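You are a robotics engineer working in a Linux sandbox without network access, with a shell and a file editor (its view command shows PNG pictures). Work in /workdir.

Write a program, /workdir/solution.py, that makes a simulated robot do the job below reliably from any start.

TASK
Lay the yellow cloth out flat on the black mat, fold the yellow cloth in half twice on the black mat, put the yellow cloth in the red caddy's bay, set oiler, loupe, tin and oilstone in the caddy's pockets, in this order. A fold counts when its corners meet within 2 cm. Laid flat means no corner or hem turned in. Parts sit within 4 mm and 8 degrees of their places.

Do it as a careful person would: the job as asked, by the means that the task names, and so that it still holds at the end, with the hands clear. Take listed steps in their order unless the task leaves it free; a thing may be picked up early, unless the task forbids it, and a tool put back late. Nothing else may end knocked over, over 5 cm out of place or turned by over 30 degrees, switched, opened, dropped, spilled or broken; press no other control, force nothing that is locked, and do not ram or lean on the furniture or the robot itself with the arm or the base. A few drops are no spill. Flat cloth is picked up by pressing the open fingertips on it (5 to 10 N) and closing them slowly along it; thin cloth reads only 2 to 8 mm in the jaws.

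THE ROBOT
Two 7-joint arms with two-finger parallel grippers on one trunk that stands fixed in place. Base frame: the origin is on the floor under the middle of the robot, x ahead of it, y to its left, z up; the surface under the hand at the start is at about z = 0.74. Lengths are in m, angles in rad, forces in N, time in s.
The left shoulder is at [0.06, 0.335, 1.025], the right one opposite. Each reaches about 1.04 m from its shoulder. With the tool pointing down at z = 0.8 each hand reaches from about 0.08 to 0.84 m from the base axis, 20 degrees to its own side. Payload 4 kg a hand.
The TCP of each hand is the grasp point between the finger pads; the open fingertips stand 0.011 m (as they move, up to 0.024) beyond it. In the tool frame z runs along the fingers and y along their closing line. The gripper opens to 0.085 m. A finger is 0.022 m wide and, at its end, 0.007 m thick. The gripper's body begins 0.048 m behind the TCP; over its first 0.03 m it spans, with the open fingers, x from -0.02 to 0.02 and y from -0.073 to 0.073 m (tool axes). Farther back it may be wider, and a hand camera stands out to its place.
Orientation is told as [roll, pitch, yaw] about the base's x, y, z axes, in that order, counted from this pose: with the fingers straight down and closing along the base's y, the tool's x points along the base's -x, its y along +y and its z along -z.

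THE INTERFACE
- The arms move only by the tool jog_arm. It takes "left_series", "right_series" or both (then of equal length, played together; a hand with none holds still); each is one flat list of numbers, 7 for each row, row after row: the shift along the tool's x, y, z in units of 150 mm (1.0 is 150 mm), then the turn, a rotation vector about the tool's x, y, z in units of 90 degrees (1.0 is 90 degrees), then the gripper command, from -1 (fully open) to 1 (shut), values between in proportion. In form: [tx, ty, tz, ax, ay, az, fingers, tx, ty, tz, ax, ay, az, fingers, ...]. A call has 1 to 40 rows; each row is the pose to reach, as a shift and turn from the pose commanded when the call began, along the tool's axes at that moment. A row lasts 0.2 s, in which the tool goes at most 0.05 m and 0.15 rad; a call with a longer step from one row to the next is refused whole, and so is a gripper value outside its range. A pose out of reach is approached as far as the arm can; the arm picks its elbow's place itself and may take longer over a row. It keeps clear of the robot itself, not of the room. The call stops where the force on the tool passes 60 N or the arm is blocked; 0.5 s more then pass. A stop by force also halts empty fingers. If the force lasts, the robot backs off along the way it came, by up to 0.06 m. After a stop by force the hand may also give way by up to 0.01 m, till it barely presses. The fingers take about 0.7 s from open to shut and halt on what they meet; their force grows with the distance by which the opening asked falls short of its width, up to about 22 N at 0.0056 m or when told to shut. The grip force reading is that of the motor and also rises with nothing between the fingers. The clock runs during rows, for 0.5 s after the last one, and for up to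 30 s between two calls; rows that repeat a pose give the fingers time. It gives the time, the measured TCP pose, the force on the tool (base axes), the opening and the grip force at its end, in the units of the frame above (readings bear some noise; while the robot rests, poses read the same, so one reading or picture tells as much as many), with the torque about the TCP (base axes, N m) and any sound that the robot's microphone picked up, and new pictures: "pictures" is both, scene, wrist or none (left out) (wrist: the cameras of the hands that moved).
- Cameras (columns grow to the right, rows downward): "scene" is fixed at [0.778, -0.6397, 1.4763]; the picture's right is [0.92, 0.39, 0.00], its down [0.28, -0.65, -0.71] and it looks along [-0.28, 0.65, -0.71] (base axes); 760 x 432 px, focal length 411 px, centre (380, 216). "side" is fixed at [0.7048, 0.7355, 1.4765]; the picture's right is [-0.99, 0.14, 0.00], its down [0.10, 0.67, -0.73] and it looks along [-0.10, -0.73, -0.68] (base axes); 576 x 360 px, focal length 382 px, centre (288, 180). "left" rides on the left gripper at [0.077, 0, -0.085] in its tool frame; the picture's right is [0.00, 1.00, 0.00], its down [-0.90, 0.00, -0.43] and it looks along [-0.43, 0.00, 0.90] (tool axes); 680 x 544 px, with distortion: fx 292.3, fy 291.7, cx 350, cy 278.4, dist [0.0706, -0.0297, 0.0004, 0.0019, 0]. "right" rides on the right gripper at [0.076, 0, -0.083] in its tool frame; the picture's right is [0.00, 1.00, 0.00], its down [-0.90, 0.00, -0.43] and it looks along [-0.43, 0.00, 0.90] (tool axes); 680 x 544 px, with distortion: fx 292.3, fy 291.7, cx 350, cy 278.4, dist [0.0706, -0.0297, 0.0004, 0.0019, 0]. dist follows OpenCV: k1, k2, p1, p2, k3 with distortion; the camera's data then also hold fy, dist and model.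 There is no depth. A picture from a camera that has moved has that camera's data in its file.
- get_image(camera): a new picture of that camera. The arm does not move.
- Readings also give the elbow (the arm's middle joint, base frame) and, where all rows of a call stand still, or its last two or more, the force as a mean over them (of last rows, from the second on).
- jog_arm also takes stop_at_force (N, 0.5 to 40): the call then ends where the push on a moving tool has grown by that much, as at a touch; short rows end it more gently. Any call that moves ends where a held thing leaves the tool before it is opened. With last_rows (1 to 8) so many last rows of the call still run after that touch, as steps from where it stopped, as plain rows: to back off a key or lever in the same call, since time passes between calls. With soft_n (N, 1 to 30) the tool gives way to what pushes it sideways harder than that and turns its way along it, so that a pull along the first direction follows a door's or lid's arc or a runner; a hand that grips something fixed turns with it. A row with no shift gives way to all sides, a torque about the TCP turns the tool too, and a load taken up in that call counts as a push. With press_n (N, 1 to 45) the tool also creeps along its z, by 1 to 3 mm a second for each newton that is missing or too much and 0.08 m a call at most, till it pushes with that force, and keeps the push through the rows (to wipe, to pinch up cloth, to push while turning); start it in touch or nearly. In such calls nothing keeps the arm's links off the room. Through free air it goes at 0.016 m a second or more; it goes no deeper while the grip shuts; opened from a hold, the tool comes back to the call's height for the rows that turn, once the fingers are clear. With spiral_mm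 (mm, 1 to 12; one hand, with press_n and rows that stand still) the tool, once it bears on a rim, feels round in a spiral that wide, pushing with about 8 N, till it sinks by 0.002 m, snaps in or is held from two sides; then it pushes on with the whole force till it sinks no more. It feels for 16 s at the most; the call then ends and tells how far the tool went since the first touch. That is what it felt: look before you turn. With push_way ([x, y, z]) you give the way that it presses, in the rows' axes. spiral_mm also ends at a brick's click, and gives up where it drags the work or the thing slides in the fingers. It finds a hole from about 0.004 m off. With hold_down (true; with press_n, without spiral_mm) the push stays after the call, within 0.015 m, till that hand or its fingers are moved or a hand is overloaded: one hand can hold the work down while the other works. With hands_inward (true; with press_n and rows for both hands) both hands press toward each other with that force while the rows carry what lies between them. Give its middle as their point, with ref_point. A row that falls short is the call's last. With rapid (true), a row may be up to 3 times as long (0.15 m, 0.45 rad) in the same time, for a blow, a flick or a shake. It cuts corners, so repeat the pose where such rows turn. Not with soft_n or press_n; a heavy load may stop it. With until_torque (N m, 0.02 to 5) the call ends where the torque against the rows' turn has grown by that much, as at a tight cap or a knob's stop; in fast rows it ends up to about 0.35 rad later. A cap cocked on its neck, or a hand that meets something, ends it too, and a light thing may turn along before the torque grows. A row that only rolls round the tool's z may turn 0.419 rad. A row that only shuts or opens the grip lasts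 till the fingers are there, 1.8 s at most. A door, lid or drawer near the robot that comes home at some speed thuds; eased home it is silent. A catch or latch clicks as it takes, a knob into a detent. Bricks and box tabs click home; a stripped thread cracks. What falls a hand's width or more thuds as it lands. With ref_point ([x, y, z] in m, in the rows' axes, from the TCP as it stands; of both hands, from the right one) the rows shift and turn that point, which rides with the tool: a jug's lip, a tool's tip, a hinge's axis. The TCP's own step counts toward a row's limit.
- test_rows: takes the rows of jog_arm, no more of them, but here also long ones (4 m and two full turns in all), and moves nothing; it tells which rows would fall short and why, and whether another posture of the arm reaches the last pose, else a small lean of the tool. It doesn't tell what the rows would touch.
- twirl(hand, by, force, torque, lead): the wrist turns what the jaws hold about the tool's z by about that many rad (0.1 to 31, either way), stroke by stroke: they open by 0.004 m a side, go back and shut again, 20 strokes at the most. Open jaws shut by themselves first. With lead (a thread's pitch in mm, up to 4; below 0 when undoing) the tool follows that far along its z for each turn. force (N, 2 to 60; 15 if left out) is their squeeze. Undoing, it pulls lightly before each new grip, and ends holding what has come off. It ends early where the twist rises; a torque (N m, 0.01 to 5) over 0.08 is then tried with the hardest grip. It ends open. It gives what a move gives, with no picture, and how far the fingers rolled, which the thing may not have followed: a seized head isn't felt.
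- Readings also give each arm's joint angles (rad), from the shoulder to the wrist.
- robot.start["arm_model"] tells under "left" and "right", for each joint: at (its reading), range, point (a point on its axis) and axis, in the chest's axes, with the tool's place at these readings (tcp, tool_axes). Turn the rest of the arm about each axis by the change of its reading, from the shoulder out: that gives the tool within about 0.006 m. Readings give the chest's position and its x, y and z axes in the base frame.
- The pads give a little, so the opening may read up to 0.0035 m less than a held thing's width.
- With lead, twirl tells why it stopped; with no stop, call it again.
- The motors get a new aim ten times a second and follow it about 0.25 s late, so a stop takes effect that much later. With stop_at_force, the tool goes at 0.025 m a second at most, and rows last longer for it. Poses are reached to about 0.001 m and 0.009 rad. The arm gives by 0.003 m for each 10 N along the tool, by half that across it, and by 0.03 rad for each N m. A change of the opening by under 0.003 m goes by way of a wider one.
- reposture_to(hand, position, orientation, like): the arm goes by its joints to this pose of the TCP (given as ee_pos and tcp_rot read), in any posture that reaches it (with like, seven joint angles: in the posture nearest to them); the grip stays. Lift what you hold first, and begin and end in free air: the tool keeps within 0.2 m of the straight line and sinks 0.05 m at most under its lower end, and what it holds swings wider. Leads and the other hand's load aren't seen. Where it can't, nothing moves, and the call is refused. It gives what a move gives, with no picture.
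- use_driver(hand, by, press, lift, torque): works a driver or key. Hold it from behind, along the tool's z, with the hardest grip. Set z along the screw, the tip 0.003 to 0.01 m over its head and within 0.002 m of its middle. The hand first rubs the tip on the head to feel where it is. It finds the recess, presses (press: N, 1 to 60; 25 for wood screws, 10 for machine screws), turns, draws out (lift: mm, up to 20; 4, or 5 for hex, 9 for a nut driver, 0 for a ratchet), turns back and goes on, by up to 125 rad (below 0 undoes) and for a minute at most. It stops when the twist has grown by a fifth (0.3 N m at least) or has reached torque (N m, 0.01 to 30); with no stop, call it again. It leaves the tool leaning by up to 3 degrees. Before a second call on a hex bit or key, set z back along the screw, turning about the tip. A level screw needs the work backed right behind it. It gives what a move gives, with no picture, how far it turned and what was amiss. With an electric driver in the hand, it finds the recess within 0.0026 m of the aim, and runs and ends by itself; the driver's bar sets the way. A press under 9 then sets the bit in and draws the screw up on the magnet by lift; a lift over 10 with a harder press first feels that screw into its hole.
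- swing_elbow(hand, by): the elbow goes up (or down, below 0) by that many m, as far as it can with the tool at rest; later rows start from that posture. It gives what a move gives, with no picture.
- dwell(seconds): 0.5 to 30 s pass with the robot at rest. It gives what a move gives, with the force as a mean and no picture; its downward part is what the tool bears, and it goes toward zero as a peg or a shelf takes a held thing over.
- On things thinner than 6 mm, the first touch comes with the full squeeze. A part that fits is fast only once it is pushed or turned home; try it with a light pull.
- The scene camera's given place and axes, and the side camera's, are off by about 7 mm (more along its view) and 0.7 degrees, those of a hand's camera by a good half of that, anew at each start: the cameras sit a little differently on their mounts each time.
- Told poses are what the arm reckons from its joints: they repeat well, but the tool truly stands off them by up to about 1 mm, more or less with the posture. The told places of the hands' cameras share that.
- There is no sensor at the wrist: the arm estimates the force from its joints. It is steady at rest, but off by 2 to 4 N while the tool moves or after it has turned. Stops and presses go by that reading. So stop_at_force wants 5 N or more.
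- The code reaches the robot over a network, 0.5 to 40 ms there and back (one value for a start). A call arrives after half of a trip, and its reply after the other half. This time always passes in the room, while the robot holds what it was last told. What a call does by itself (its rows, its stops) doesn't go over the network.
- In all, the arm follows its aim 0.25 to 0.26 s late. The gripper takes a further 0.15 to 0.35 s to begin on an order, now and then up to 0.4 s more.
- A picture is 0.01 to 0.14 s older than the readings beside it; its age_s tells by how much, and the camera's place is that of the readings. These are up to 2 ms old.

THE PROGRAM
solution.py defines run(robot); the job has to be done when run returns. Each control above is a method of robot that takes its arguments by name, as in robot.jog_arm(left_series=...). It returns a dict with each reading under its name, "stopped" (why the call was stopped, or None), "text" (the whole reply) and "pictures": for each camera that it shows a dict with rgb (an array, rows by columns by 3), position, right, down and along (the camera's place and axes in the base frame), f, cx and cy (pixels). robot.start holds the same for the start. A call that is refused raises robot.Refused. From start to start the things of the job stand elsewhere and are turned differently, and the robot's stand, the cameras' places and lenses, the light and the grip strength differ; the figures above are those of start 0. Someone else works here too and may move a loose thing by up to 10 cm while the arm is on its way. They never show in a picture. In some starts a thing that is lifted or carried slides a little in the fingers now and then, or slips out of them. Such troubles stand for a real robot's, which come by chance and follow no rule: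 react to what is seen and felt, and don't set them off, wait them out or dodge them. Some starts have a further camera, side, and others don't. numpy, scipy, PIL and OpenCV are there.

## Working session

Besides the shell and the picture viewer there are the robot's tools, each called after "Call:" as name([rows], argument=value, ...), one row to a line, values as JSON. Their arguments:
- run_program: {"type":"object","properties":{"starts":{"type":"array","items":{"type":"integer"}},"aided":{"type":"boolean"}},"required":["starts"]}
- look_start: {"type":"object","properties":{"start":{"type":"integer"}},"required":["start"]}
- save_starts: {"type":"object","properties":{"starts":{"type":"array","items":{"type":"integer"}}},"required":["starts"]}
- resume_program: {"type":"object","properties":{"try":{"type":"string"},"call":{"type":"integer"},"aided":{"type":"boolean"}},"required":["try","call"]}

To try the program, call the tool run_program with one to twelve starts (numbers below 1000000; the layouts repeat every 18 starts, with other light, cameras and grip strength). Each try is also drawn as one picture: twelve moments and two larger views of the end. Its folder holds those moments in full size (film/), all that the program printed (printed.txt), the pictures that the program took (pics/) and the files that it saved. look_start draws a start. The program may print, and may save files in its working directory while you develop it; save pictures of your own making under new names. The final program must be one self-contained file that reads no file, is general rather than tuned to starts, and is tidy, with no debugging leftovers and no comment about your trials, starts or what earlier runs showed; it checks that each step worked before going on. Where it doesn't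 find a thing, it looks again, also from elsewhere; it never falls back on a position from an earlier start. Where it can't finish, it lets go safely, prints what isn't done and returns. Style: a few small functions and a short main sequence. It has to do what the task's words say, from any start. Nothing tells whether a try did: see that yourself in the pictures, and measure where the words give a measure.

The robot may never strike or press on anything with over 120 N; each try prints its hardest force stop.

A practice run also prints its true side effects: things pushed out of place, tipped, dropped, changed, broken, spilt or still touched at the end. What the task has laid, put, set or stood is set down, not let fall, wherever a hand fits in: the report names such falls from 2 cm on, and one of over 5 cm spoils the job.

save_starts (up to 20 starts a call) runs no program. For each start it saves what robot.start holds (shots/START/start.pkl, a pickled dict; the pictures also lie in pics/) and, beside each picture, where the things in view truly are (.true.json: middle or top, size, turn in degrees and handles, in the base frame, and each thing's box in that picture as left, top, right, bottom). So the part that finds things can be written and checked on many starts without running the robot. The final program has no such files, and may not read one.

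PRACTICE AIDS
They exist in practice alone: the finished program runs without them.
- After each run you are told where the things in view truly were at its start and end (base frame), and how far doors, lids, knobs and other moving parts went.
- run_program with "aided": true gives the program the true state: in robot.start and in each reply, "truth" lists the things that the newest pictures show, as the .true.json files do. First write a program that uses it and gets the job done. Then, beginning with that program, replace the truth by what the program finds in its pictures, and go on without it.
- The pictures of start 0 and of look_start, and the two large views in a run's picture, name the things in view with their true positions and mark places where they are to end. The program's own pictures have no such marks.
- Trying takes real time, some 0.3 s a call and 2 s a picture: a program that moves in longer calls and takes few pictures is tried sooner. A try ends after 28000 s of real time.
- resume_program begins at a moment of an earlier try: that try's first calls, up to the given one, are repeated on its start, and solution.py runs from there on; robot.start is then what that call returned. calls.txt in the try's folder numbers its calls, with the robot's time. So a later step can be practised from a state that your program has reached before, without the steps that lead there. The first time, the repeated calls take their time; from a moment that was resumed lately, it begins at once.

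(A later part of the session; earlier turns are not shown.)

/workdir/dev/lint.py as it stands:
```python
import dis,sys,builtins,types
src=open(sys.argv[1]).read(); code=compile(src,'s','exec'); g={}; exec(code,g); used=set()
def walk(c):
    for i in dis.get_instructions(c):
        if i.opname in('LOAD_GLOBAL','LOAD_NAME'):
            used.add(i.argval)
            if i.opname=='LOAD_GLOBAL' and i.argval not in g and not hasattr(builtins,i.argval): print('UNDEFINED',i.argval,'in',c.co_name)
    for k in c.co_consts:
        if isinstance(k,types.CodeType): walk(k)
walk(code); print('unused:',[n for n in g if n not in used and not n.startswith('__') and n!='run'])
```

```bash
cd /workdir; cat > dev/seq.py <<'E'
import sys,glob,cv2,numpy as np
# seq.py width cols dirs... : one block of rows per try
w,cols=int(sys.argv[1]),int(sys.argv[2]); rows=[]
for d in sys.argv[3:]:
    d,_,k=d.partition(':')
    fs=sorted(glob.glob(f'/workdir/runs/{d}/d*.jpg'))
    if k: fs=eval(f'fs[{k}]')
    ims=[cv2.resize(cv2.imread(f),(w,w),interpolation=cv2.INTER_AREA) for f in fs]
    for f,i in zip(fs,ims): cv2.putText(i,d.split('start')[1]+'/'+f[-6:-4],(2,11),0,0.4,(0,255,0),1)
    while len(ims)%cols: ims.append(ims[0]*0)
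    rows+=[np.hstack(ims[i:i+cols]) for i in range(0,len(ims),cols)]
cv2.imwrite('/tmp/m.png',np.vstack(rows))
E
cat > dev/ev.py <<'E'
import sys,glob,re
# ev.py run : one line of events per try
for f in sorted(glob.glob(f'/workdir/runs/{sys.argv[1]}*/log.txt')):
    out=[]; L=open(f).read().split('\n')
    for i,l in enumerate(L):
        if l.startswith('CLOTH'):
            m=re.match(r'CLOTH (\S*).*\]\] (\S+)',l); out.append(f'|{float(m[2])*100:.0f} {m[1]}')
        elif l.startswith('PINCH FAILED'): out.append('FAIL')
        elif l.startswith('SLIP'): out.append('SLIP')
        elif l.startswith('UNWIND'): out.append('UNWIND')
        elif ' MISS ' in l: out.append('MISS')
        elif "'press_n'" in l: out.append('('+','.join(f'{float(g)*1000:.1f}' for g in re.findall(r'gap=(\S+)',l))+')')
    print(f.split('/')[3],' '.join(out))
E
python3 dev/ev.py 010; python3 dev/seq.py 260 7 010_start5 010_start6 010_start9
```

```text
010_start0 |28 one (2.4) |43 far (6.5,6.5) MISS |35 hem (29.5,31.2) FAIL |35 hem (5.3,4.3) MISS |75 hem (2.9,5.5) MISS |85 drag |91 drag |98 drag |97 fold1 (10.8,10.8) MISS |50 fold2 (31.7) FAIL |45 stow (3.6) MISS |34 end
010_start1 |25 one (2.3) MISS |54 far (3.9,3.5) MISS |64 hem (2.3,2.0) MISS |81 hem (0.0,4.7) FAIL MISS |80 hem (2.3,2.3) MISS |72 hem (2.3,2.3) |81 hem (4.7,1.6) MISS |77 hem (5.1,5.5) MISS |85 hem (6.2,2.3) MISS |84 drag |89 drag |100 fold1 (4.7,4.3) MISS |46 fold2 (3.5) MISS |24 stow (3.9) MISS |27 end
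010_start12 |22 one (4.1) |22 one (2.9) MISS |33 far (2.4,5.5) MISS |38 hem (2.9,1.9) MISS |69 hem (4.1,3.6) MISS |69 far (4.3,2.9) MISS |39 far (1.7,1.9) MISS |48 one (5.3) MISS |32 far (6.0,4.1) MISS |31 far (4.3,0.0) FAIL MISS |33 hem (2.9,1.7) MISS FAIL |34 hem (4.1,6.7) MISS MISS MISS |31 far (3.6,1.9) MISS |27 one (3.1)
010_start2 |23 one (7.2) |24 one (2.0) MISS
010_start3 |25 one (8.8) |42 far (3.2,8.0) MISS |50 hem (7.6,0.0) FAIL MISS |49 far (3.2,6.8) MISS FAIL |45 hem (3.6,3.2) MISS MISS |38 hem (2.4,8.0) MISS |50 one (2.8) MISS |31 far (7.6,6.8) MISS |40 one (2.8) MISS
010_start4 |20 one (2.8) |29 far (1.6,5.2) MISS MISS MISS |40 far (8.0,3.2) MISS |28 far (8.0,5.6) MISS |23 one (4.8) MISS |38 far (4.4,4.8) MISS |33 far (8.4,7.6) MISS |61 far (2.4,3.2) MISS |43 far (7.2,2.4) MISS |36 one (2.4) MISS
010_start5 |24 one (5.9) MISS |27 far (8.0,2.8) MISS |31 far (1.8,1.8) MISS |49 hem (4.6,2.8) MISS |40 one (3.8) MISS |37 far (1.8,2.8) MISS |40 hem (3.5,3.5) MISS |71 hem (3.5,2.8) MISS |68 far (2.4,7.7) MISS |51 hem (2.4,4.9) MISS |77 hem (2.8,8.8) MISS |70 hem (4.9,8.4) MISS |73 hem (18.5,18.9) FAIL |74 hem (3.5,4.9) MISS
010_start6 |23 one (2.1) |30 far (5.6,2.1) MISS MISS MISS |33 far (4.6,8.0) MISS |40 hem (5.9,2.1) MISS |43 one (2.4) MISS |34 far (1.8,2.1) MISS |44 far (2.4,3.2) MISS |40 far (3.2,7.7) MISS |37 one (7.3) MISS |32 far (13.3,8.4) |33 hem (22.7,22.7) FAIL |33 hem (3.5,3.8) MISS |70 hem (8.4,4.6) MISS FAIL |70 hem (8.4,5.3) MISS
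010_start8 |28 one (2.9) MISS |34 far (2.9,2.3) MISS |46 hem (2.0,2.3) MISS |79 hem (2.9,6.8) MISS |84 hem (2.0,2.3) MISS |85 hem (2.9,2.0) MISS |84 hem (2.0,2.9) MISS |85 hem (2.9,6.8) MISS FAIL |82 hem (34.5,33.5) FAIL |82 hem (7.2,2.3) MISS |76 hem (2.9,6.8) MISS |86 drag |94 drag |95 drag
010_start9 |24 one (2.0) |44 far (3.1,3.1) MISS |30 hem (0.0,3.5) FAIL MISS |30 hem (2.3,2.7) MISS |62 far (2.3,3.1) MISS |39 hem (22.2,21.5) FAIL |40 hem (2.7,2.3) MISS |72 hem (2.0,3.9) MISS |66 hem (2.0,4.3) MISS |64 hem (3.5,9.0) MISS |69 hem (5.5,2.3) MISS |73 hem (4.3,5.1) MISS |69 hem (3.5,4.7) MISS |65 hem (2.3,2.3) MISS
```

View /tmp/m.png

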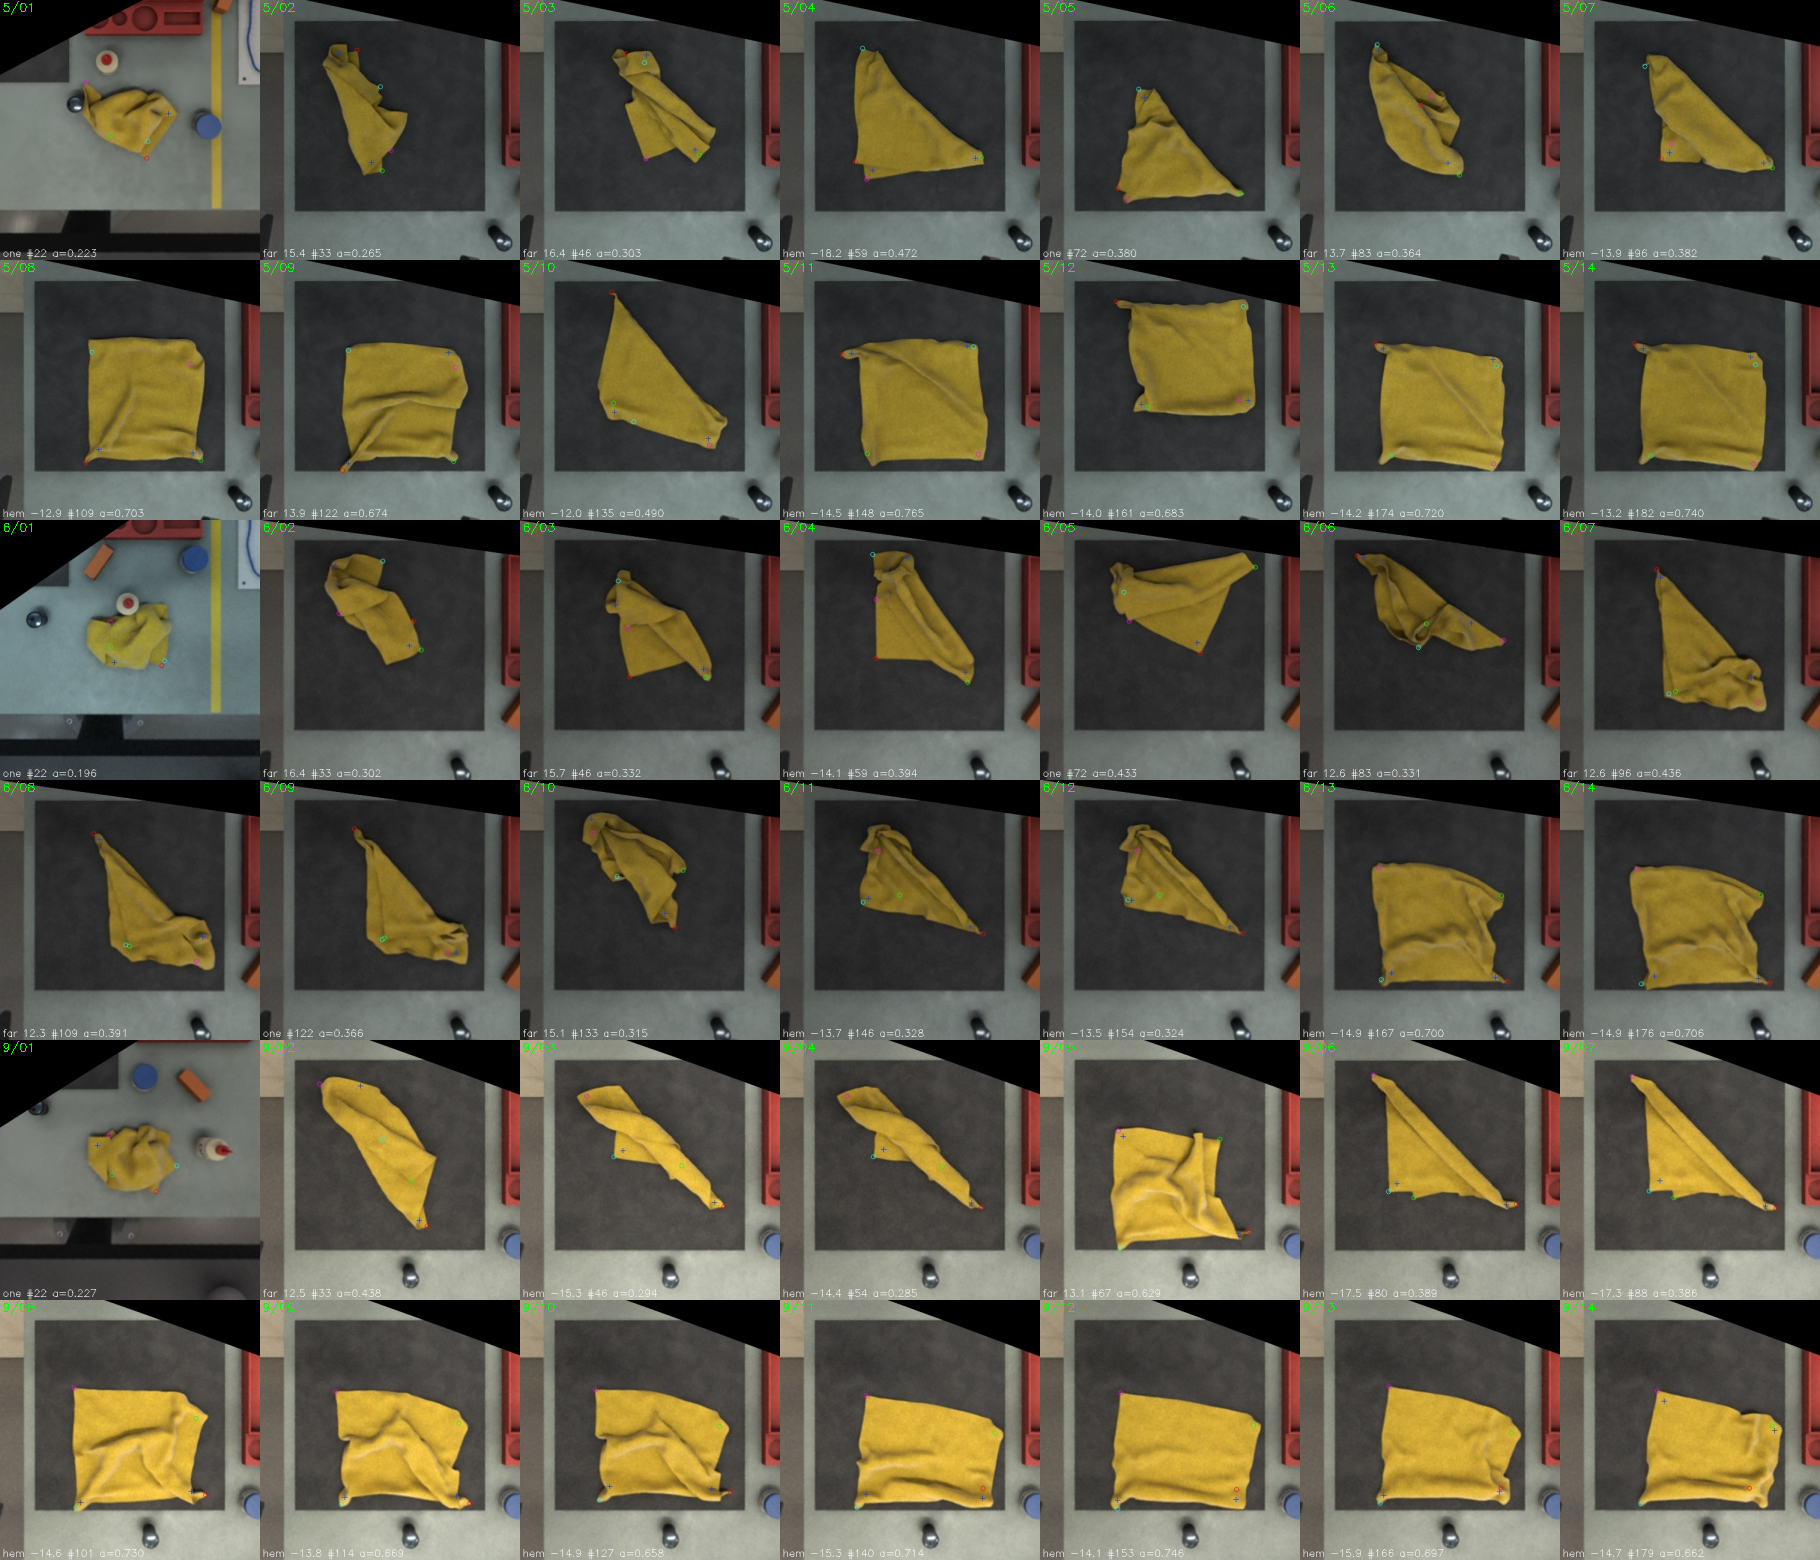

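```bash
cd /workdir; ls; ls dev; wc -l dev/*.py; cat dev/a_head.py dev/b_motion.py
```

```text
__pycache__
dev
pics
runs
shots
solution.py
start0
summ.py
a_head.py
b_motion.py
c_vision.py
d_cloth.py
dbg.py
e1.py
e2.py
e3.py
e4.py
e5.py
e6.py
e7.py
ev.py
fake.py
lib0.py
lint.py
mk.sh
mont.py
off.py
old_d_cloth.py
seq.py
t_mat.py
   66 dev/a_head.py
  179 dev/b_motion.py
  183 dev/c_vision.py
  420 dev/d_cloth.py
   40 dev/dbg.py
   19 dev/e1.py
   30 dev/e2.py
   35 dev/e3.py
   29 dev/e4.py
   43 dev/e5.py
   47 dev/e6.py
   15 dev/e7.py
   13 dev/ev.py
   23 dev/fake.py
   71 dev/lib0.py
   10 dev/lint.py
   16 dev/mont.py
   13 dev/off.py
  246 dev/old_d_cloth.py
   12 dev/seq.py
    7 dev/t_mat.py
 1517 total
"""Spread and fold the yellow cloth, lay it in the caddy, then fill the caddy's pockets."""
import itertools
from collections import namedtuple

import cv2
import numpy as np
from scipy import ndimage
from scipy.optimize import least_squares
from scipy.spatial.transform import Rotation

HANDS = ("left", "right")
SHOULDER = {"left": np.array([0.06, 0.335, 1.025]), "right": np.array([0.06, -0.335, 1.025])}
UPPER_ARM, FOREARM = 0.421, 0.314
ARM_REACH = 0.716       # shoulder to wrist, elbow still a little bent
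HAND_LENGTH = 0.31      # wrist to TCP
FULL_GAP = 0.085
FINGER_ROW = 305        # below this row a hand's picture shows its own fingers
MAX_LEAN = 0.72         # more would bring the hand's body down on the table
TABLE_Z = 0.74
MAT_Z = 0.743
MAT_SIDE = 0.396
HEMS = np.array([0.276, 0.296])
PINCH_GAP = 0.038


class Failure(Exception):
    """A step of the job cannot be finished."""


# ---------------------------------------------------------------- geometry

def unit(v):
    return np.asarray(v, float) / max(np.linalg.norm(v), 1e-9)


def direction(angle):
    return np.array([np.cos(angle), np.sin(angle)])


def bearing(v):
    return float(np.arctan2(v[1], v[0]))


def wrap(angle, period=2 * np.pi):
    return (angle + period / 2) % period - period / 2


def leftward(v):
    return np.array([-v[1], v[0]])


def from_frame(frame, points):
    """Base coordinates of points given in a flat frame (x, y, angle)."""
    ahead = direction(frame[2])
    return np.asarray(points, float) @ np.array([ahead, leftward(ahead)]) + frame[:2]


def to_frame(frame, points):
    ahead = direction(frame[2])
    return (np.asarray(points, float) - frame[:2]) @ np.array([ahead, leftward(ahead)]).T


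def at_height(points, z):
    points = np.asarray(points, float)
    return np.concatenate([points, np.broadcast_to(z, points.shape[:-1])[..., None]], -1)


# ---------------------------------------------------------------- motion
# A pose is [x, y, z, heading, lean x, lean y, gap]. The heading is the side on which the
# hand's camera stands; the lean is how far, and which way, the fingers point off the vertical.

def pose(xy, z, heading, gap, lean=(0.0, 0.0)):
    return np.array([xy[0], xy[1], z, heading, lean[0], lean[1], gap])


def changed(p, dz=0.0, shift=(0.0, 0.0), gap=None):
    return pose(p[:2] + shift, p[2] + dz, p[3], p[6] if gap is None else gap, p[4:6])


def tool_axes(p):
    turn = Rotation.from_rotvec([p[5], -p[4], 0]) * Rotation.from_euler("z", p[3])
    return turn.as_matrix() @ np.diag([1.0, -1.0, -1.0])


def outward(hand, xy):
    return bearing(np.asarray(xy[:2]) - SHOULDER[hand][:2])


def arm_joints(hand, p):
    """Where the elbow and the wrist are, with the elbow held up."""
    wrist = p[:3] - HAND_LENGTH * tool_axes(p)[:, 2]
    span = np.linalg.norm(wrist - SHOULDER[hand])
    along = unit(wrist - SHOULDER[hand])
    ahead = min((UPPER_ARM ** 2 - FOREARM ** 2 + span ** 2) / (2 * span), UPPER_ARM)
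    up = unit([0, 0, 1] - along[2] * along)
    return SHOULDER[hand] + ahead * along + np.sqrt(UPPER_ARM ** 2 - ahead ** 2) * up, wrist


def reachable(hand, p):
    elbow, wrist = arm_joints(hand, p)
    return np.linalg.norm(wrist - SHOULDER[hand]) <= ARM_REACH and unit(wrist - elbow) @ tool_axes(p)[:, 2] > -0.25


def body(hand, p):
    """Balls [x, y, z, radius] that cover the fingers, the hand with its cameras and the forearm."""
    finger, knuckle = p[6] / 2 + 0.004, 0.038 + p[6] / 8
    balls = [(0.055, 0, -0.165, 0.045), (0, 0, -0.11, 0.045), (0, 0, -0.17, 0.048), (0, 0, -0.24, 0.05)]
    for side in (-1, 1):
        balls += [(0, side * finger, 0.01, 0.013), (0, side * (finger + 0.008), -0.025, 0.02),
                  (0, side * knuckle, -0.065, 0.028), (side * 0.072, 0, -0.095, 0.03)]
    balls = np.array(balls)
    balls[:, :3] = balls[:, :3] @ tool_axes(p).T + p[:3]
    return np.vstack([balls, at_height(np.linspace(*arm_joints(hand, p), 6), 0.055)])


def clearance(balls, others):
    apart = np.linalg.norm(balls[:, None, :3] - others[:, :3], axis=2)
    return np.min(apart - balls[:, 3:] - others[:, 3], initial=1.0)


def arms_apart(poses):
    return clearance(*(body(hand, poses[hand]) for hand in HANDS))


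def leaned(hand, p, way=None):
    """The pose with just enough added lean, outward or along `way`, to be within reach."""
    way = direction(outward(hand, p)) if way is None else way
    p = p.copy()
    while not reachable(hand, p) and np.linalg.norm(p[4:6]) < 1.5:
        p[4:6] += 0.02 * way
    return p


def rest_pose(hand):
    """A pose beside the work, out of the other arm's way."""
    return pose(SHOULDER[hand][:2] * [1, 1.1] + [0.4, 0], 1.05, 0.0, FULL_GAP)


def other(hand):
    return HANDS[hand == "left"]


def nearest_hand(xy):
    return min(HANDS, key=lambda hand: np.linalg.norm(xy[:2] - SHOULDER[hand][:2]))


class Rig:
    """The robot, moved by poses in the base frame."""

    def __init__(self, robot):
        self.robot = robot
        self.state = robot.start
        self.heading = {hand: outward(hand, robot.start[hand + "_ee_pos"]) + side * robot.start[hand + "_joint angles"][6]
                        for hand, side in zip(HANDS, (-1, 1))}
        self.grip = {hand: FULL_GAP for hand in HANDS}
        self.mount = {hand: np.zeros(6) for hand in HANDS}

    def gap(self, hand):
        return self.state[hand + "_finger_gap"]

    def pose(self, hand):
        """The measured pose, with the gap that was last asked for."""
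        turn = Rotation.from_euler("xyz", self.state[hand + "_tcp_rot"])
        fingers = turn.apply([0, 0, -1])
        lean = unit(fingers[:2]) * np.arccos(np.clip(-fingers[2], -1, 1))
        side = (Rotation.from_rotvec([-lean[1], lean[0], 0]) * turn).apply([-1, 0, 0])
        heading = self.heading[hand] + wrap(bearing(side) - self.heading[hand])
        place = self.state[hand + "_ee_pos"]
        return pose(place, place[2], heading, self.grip[hand], lean)

    def play(self, rows, **options):
        """Run one pose a row for each hand given; tells whether it ran without a stop."""
        for first in range(0, len(next(iter(rows.values()))), 40):
            series = {}
            for hand, poses in rows.items():
                start = self.pose(hand)
                axes = tool_axes(start)
                numbers = []
                for p in poses[first:first + 40]:
                    numbers += list(axes.T @ (p[:3] - start[:3]) / 0.15)
                    numbers += list(Rotation.from_matrix(axes.T @ tool_axes(p)).as_rotvec() / (np.pi / 2))
                    numbers.append(np.clip(1 - 2 * p[6] / FULL_GAP, -1, 1))
                    self.heading[hand], self.grip[hand] = p[3], p[6]
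                series[hand + "_series"] = [float(n) for n in numbers]
            self.state = self.robot.jog_arm(**series, **options)
            dbg_call(self, rows, first, options)  #DBG
            if self.state["stopped"]:
                return False
        return True

    def rows_through(self, paths, speed=0.24):
        last = {hand: self.pose(hand) for hand in paths}
        rows = {hand: [] for hand in paths}
        for goals in zip(*paths.values()):
            steps = [goal - last[hand] for hand, goal in zip(paths, goals)]
            count = max(max(np.linalg.norm(s[:3]) / (0.2 * speed), np.linalg.norm(s[3:6]) / 0.125) for s in steps)
            for hand, goal in zip(paths, goals):
                rows[hand] += list(np.linspace(last[hand], goal, int(count) + 2)[1:])
                last[hand] = goal
        return rows

    def arms_meet(self, rows):
        now = {hand: self.pose(hand) for hand in HANDS}
        least = min(arms_apart({**now, **dict(zip(rows, row))}) for row in zip(*rows.values()))
        return least < min(0.0, arms_apart(now) - 0.005)

    def move(self, paths, speed=0.24, hold=0, **options):
        """Lead the hands through their waypoints, in step with each other."""
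        rows = self.rows_through(paths, speed)
        if self.arms_meet(rows):
            raise Failure("the arms would have met")
        return self.play({hand: poses + poses[-1:] * hold for hand, poses in rows.items()}, **options)

    def travel(self, goals):
        """Take empty hands to poses in free air; where their ways cross, one draws back first."""
        paths = {hand: [goal] for hand, goal in goals.items()}
        for hand in sorted(HANDS, key=lambda hand: hand in goals):
            if self.arms_meet(self.rows_through(paths)):
                self.go(hand, rest_pose(hand))
        self.move(paths)
        for hand, goal in goals.items():
            if np.linalg.norm(self.pose(hand)[:3] - goal[:3]) > 0.015:
                self.unwind(hand)
                self.go(hand, goal)

    def unwind(self, hand):
        """Bring an arm that is caught at a joint's limit back to its plain posture."""
        dbg("UNWIND", hand, self.state[hand + "_joint angles"])  #DBG
        try:
            self.state = self.robot.reposture_to(
                hand=hand, position=[float(v) for v in rest_pose(hand)[:3]], orientation=[0.0, 0.0, np.pi],
                like=[0.0, 0.2, 0.0, 1.7, 0.0, 1.25, 0.0])
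            dbg_truth(self.state)  #DBG
            self.heading[hand] = 0.0
        except self.robot.Refused:
            self.go(hand, rest_pose(hand))

    def go(self, hand, *waypoints, **options):
        return self.move({hand: waypoints}, **options)

    def picture(self, camera):
        reply = self.robot.get_image(camera=camera)
        dbg_truth(reply)  #DBG
        return View(reply["pictures"][camera], self.mount.get(camera))
```

```bash
cd /workdir; cat dev/c_vision.py; cat dev/dbg.py; cat dev/e7.py; cat dev/mk.sh
```

```text
# ---------------------------------------------------------------- pictures

class View:
    """A picture with its camera; `mount` corrects the camera's turn and place in its own axes."""

    def __init__(self, data, mount=None):
        mount = np.zeros(6) if mount is None else mount
        told = Rotation.from_matrix(np.array([data["right"], data["down"], data["along"]], float).T)
        self.data = data
        self.rgb = np.asarray(data["rgb"])
        self.axes = (told * Rotation.from_rotvec(mount[:3])).as_matrix()
        self.eye = np.asarray(data["position"], float) + told.apply(mount[3:])
        self.focal = np.array([data["f"], data.get("fy", data["f"])])
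        self.centre = np.array([data["cx"], data["cy"]]) - 0.5
        self.dist = np.asarray(data.get("dist", np.zeros(5)), float)

    def pixels(self, points):
        local = (np.asarray(points) - self.eye) @ self.axes
        x, y = np.moveaxis(local[..., :2] / np.maximum(local[..., 2:], 1e-3), -1, 0)
        k1, k2, p1, p2, k3 = self.dist
        r2 = np.minimum(x * x + y * y, 2.6)
        gain = 1 + r2 * (k1 + r2 * (k2 + r2 * k3))
        bent = np.stack([x * gain + p2 * r2, y * gain + p1 * r2], -1)
        bent += np.stack([x, y], -1) * np.clip(2 * (p1 * y + p2 * x), -0.1, 0.1)[..., None]
        return bent * self.focal + self.centre

    def ground(self, pixels, z):
        """Where the rays through these pixels meet the level z."""
        bent = (np.asarray(pixels, float).reshape(-1, 1, 2) - self.centre) / self.focal
        rays = at_height(cv2.undistortPoints(bent, np.eye(3), self.dist)[:, 0], 1.0) @ self.axes.T
        return self.eye[:2] + rays[:, :2] * ((z - self.eye[2]) / rays[:, 2])[:, None]

    def sample(self, points, image=None):
        """The picture's values at a two-dimensional array of points; zero outside the picture."""
        image = self.rgb if image is None else image
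        where = np.clip(self.pixels(points), -9, 9999).astype(np.float32)
        return cv2.remap(image.astype(np.float32), where, None, cv2.INTER_LINEAR)


class Plan:
    """A square grid on a level plane, to see pictures as from straight above."""

    def __init__(self, middle, half, z, step):
        self.origin, self.step = np.asarray(middle[:2]) - half, step
        ticks = np.arange(int(2 * half / step) + 1) * step
        self.points = at_height(np.stack(np.meshgrid(ticks, ticks), -1) + self.origin, z)

    def outlines(self, mask):
        """The outlines of the mask's patches, largest first, counter-clockwise, in metres."""
        found = cv2.findContours(mask.astype(np.uint8), cv2.RETR_LIST, cv2.CHAIN_APPROX_NONE)[0]
        found = sorted((c for c in found if cv2.contourArea(c, True) < -8), key=cv2.contourArea, reverse=True)
        return [c[::-1, 0] * self.step + self.origin for c in found]


def area(outline):
    return cv2.contourArea(np.float32(outline))


def box_of(outline):
    """The smallest rectangle round an outline: its frame and its two sides."""
    middle, sides, angle = cv2.minAreaRect(np.float32(outline))
    return np.array([*middle, np.radians(angle)]), np.array(sides)


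def hue_mask(rgb, low, high, saturation, value=25):
    hue, sat, val = np.moveaxis(cv2.cvtColor(np.float32(rgb), cv2.COLOR_RGB2HSV), -1, 0)
    return ((hue - low) % 360 < high - low) & (sat > saturation) & (val > value)


def viewpoint(hand, target, distance, twist=0.0, slant=0.0):
    """A pose from which the hand's camera sees the target clear of the fingers."""
    way = outward(hand, target)
    for lean in np.arange(slant, 1.2, 0.03):
        p = pose(target, MAT_Z, way + twist, FULL_GAP, lean * direction(way))
        p[:3] -= tool_axes(p) @ [0.077 - 0.12 * distance, 0, distance - 0.085]
        if reachable(hand, p):
            break
    return p


def look(rig, hand, target, distance, twist=0.0):
    """A picture of the target from this hand, the other hand standing back."""
    rig.travel({hand: viewpoint(hand, target[:2], distance, twist), other(hand): aside(other(hand), target)})
    return rig.picture(hand)


def aside(hand, target):
    """A waiting pose between the target and the hand's rest, clear of the other hand and of its view."""
    side = 1 if hand == "left" else -1
    place = np.array([0.45, side * max(side * target[1] + 0.36, 0.05)])
    return pose(place, 1.0, outward(hand, place), FULL_GAP)


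# ---------------------------------------------------------------- the mat

def spot_mat(view):
    """The rough frame of the dark square in a picture, or None."""
    plan = Plan((0.6, 0.0), 1.0, MAT_Z, 0.005)
    light = cv2.GaussianBlur(view.sample(plan.points).max(-1), (0, 0), 0.8)
    best, best_fill = None, 0.8
    for level in range(30, 150, 8):
        dark = cv2.morphologyEx(np.uint8((light < level) & (light > 0)), cv2.MORPH_OPEN, np.ones((7, 7)))
        for outline in plan.outlines(dark)[:6]:
            frame, sides = box_of(outline)
            fill = area(outline) / sides.prod() - np.abs(sides - MAT_SIDE).max()
            if np.abs(sides - MAT_SIDE).max() < 0.03 and fill > best_fill:
                best, best_fill = np.array([*frame[:2], wrap(frame[2], np.pi / 2)]), fill
    return best


def steepest(values, blur):
    """For each row of samples, the fractional index of its steepest rise, and that rise."""
    rise = ndimage.gaussian_filter1d(values, blur, axis=1, order=1, mode="nearest")
    rows, best = np.arange(len(rise)), rise[:, 1:-1].argmax(1) + 1
    before, peak, after = (rise[rows, best + k] for k in (-1, 0, 1))
    return best + np.clip((after - before) / (4 * peak - 2 * before - 2 * after + 1e-9), -0.5, 0.5), peak


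def mat_edge_pixels(view, mat, span):
    """For each side of the mat, the pixels where dark turns to light within `span` of it."""
    across = MAT_SIDE / 2 + np.arange(-span, span, 0.0005)
    along = np.linspace(-0.47, 0.47, 40) * MAT_SIDE
    sides = []
    for side in range(4):
        frame = mat + [0, 0, side * np.pi / 2]
        values = view.sample(at_height(from_frame(frame, np.stack(np.meshgrid(across, along), -1)), MAT_Z))[..., 1]
        edge = np.stack([across[0] + 0.0005 * steepest(values, 4)[0], along], 1)
        pixels = view.pixels(at_height(from_frame(frame, edge), MAT_Z))
        clear = (values.min(1) > 3) & (values[:, -3:].sum(1) > 1.4 * values[:, :3].sum(1))
        sides.append(pixels[clear & (pixels[:, 1] < FINGER_ROW)])
    return sides


def fit_mount(views, mat):
    """The camera's mount correction and the mat's frame that agree best with all views of the mat."""
    def misfit(x):
        errors = [x[:3] * 0.05, x[3:6] * 0.08]
        for view, sides in zip(views, edges):
            view = View(view.data, x[:6])
            for side, pixels in enumerate(sides):
                frame = x[6:] + [0, 0, side * np.pi / 2]
                z = TABLE_Z if to_frame(frame, view.eye[:2])[0] > MAT_SIDE / 2 else MAT_Z
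                if len(pixels):
                    errors.append(to_frame(frame, view.ground(pixels, z))[:, 0] - MAT_SIDE / 2)
        return np.concatenate(errors) * 1000

    x = np.concatenate([np.zeros(6), mat])
    for span in (0.035, 0.015, 0.01, 0.01):
        edges = [mat_edge_pixels(View(view.data, x[:6]), x[6:], span) for view in views]
        fit = least_squares(misfit, x, loss="cauchy", f_scale=span * 80, x_scale=0.01)
        x = fit.x
    dbg("mount", np.round(x, 4).tolist(), len(fit.fun), np.median(np.abs(fit.fun)).round(2))  #DBG
    if np.sum(np.abs(fit.fun) < 1) < 60 * len(views):
        raise Failure("the mat's edges could not be measured")
    return x[:6], x[6:]


def find_mat(rig):
    """Turn the cameras outward and look for the mat, from further places if need be."""
    views = [View(data) for data in rig.robot.start["pictures"].values()]
    rig.move({hand: [rig.pose(hand) * [1, 1, 1, 0.6, 1, 1, 1]] for hand in HANDS})
    rig.travel({hand: rest_pose(hand) for hand in HANDS})
    for hand, y in ((None, 0), ("scene", 0), ("left", 0.2), ("right", -0.2), ("left", 0.5), ("right", -0.5)):
        if hand:
            views = [look(rig, hand, (0.68, y), 0.6) if hand in HANDS else rig.picture(hand)]
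        for view in views:
            mat = spot_mat(view)
            if mat is not None:
                return mat
    raise Failure("the black mat was not found")


def calibrate(rig, mat):
    """Learn how each hand's camera sits from views of the mat; gives the mat's exact frame."""
    for hand in HANDS:
        turn = np.sign(rig.pose(hand)[3] - outward(hand, mat))
        views = [look(rig, hand, mat[:2] + shift, distance, twist * turn) for shift, distance, twist in
                 (((0, 0), 0.46, 1.5), ((-0.02, 0.14), 0.55, 0), ((-0.02, -0.14), 0.42, 0), ((0, 0), 0.46, -1.5))]
        nearer = spot_mat(views[1])
        rig.mount[hand], mat = fit_mount(views, mat if nearer is None else nearer)
    return mat


import time as _time, pickle as _pickle
_T0 = _time.time(); TRUTH = {}; LAST = []; _N = [0, 0]
def dbg(*a):
    with open("log.txt", "a") as f: print(*a, file=f)
def dbg_truth(reply):
    _N[0] += 1
    for t in reply.get("truth") or []: TRUTH[t["name"]] = t
def dbg_call(rig, rows, first, options):
    s = rig.state; dbg_truth(s)
    out = f"  #{_N[0]} t={s['time']:.1f} real={_time.time()-_T0:.0f} {options or ''}"
    for h, poses in rows.items():
        goal = poses[first:first + 40][-1]; p = rig.pose(h)
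        miss = np.linalg.norm(goal[:3] - p[:3])
        out += f" | {h[0]} {np.round(p[:6], 3).tolist()} gap={s[h+'_finger_gap']} F={s[h+'_ft_force']}"
        if miss > 0.006 and not options: out += f" MISS {miss:.3f} q={s[h+'_joint angles']}"
    extra = [l for l in s["text"].split("\n") if not l.startswith(("left", "right", "chest", "time"))]
    dbg(out, *extra)
def dbg_cloth(tag, view, mat, outline=None, marks=()):
    plan = Plan(mat[:2] - [0.03, 0], 0.27, MAT_Z, 0.00125)
    im = np.ascontiguousarray(view.sample(plan.points).astype(np.uint8)[..., ::-1])
    px = lambda p: tuple(int(round(v)) for v in (np.asarray(p[:2]) - plan.origin) / plan.step)
    c = TRUTH.get("yellow cloth")
    if c:
        for k, col in zip(c["own_corners"], ((0, 0, 255), (0, 255, 0), (255, 0, 255), (255, 255, 0))): cv2.circle(im, px(k), 4, col, 1)
        dbg("CLOTH", tag, c["own_corners"], c["lies_open"], c["top_z"], "hems", np.linalg.norm(np.array(c["own_corners"]) - np.roll(c["own_corners"], -1, 0), axis=1).round(3).tolist(), {k: v for k, v in c.items() if k not in ("own_corners", "lies_open", "top_z", "name", "box", "corners", "centre")})
    for m in marks: cv2.drawMarker(im, px(m), (255, 60, 0), cv2.MARKER_CROSS, 9, 1)
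    im = np.ascontiguousarray(im.transpose(1, 0, 2)[::-1, ::-1])
    cv2.putText(im, f"{tag} #{_N[0]}" + (f" a={openness(outline):.3f}" if outline is not None else ""), (4, im.shape[0] - 6), 0, 0.55, (255, 255, 255), 1)
    _N[1] += 1
    cv2.imwrite(f"d{_N[1]:02d}.jpg", im)
    _pickle.dump(dict(tag=tag, call=_N[0], outline=outline, mat=mat, truth=c, marks=marks), open(f"d{_N[1]:02d}.pkl", "wb"))

def true_obstacles():
    out = []
    for n, r in (("black loupe", .024), ("small oiler", .024), ("marking blue tin", .03), ("orange oilstone", .04)):
        if n in TRUTH:
            c = TRUTH[n]["centre"]
            out += [[c[0], c[1], z, r] for z in ((0.76, 0.8, 0.84) if "oiler" in n else (c[2],))]
    return np.array(out)

def run(robot):
    rig = Rig(robot); dbg_truth(robot.start); _N[0] = 0
    mat = calibrate(rig, find_mat(rig))
    dbg("mat", mat.tolist(), TRUTH["black mat"])
    look(rig, "right", mat[:2] + [-0.15, -0.36], 0.5)
    heap = np.array(TRUTH["yellow cloth"]["centre"][:2])
    o = spread(rig, mat, heap)
    fold_once(rig, mat, o, true_obstacles())
    fold_again(rig, mat, look_at_cloth(rig, mat), true_obstacles())
    bay = np.r_[TRUTH["red caddy's bay"]["top"][:2], 0]
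    stow(rig, mat, look_at_cloth(rig, mat), bay, true_obstacles())
    look_at_cloth(rig, bay, "right"); dbg_cloth("end", *LAST)
    look(rig, "right", mat[:2] + [-0.25, -0.36], 0.42)
    look(rig, "right", bay[:2] + [-0.1, 0], 0.26)
#!/bin/bash
# mk.sh main.py : debug build
cd /workdir; cat dev/a_head.py dev/b_motion.py dev/c_vision.py dev/d_cloth.py $(ls dev/e_parts.py 2>/dev/null) dev/dbg.py "$@" > solution.py; python3 dev/lint.py solution.py; date
```

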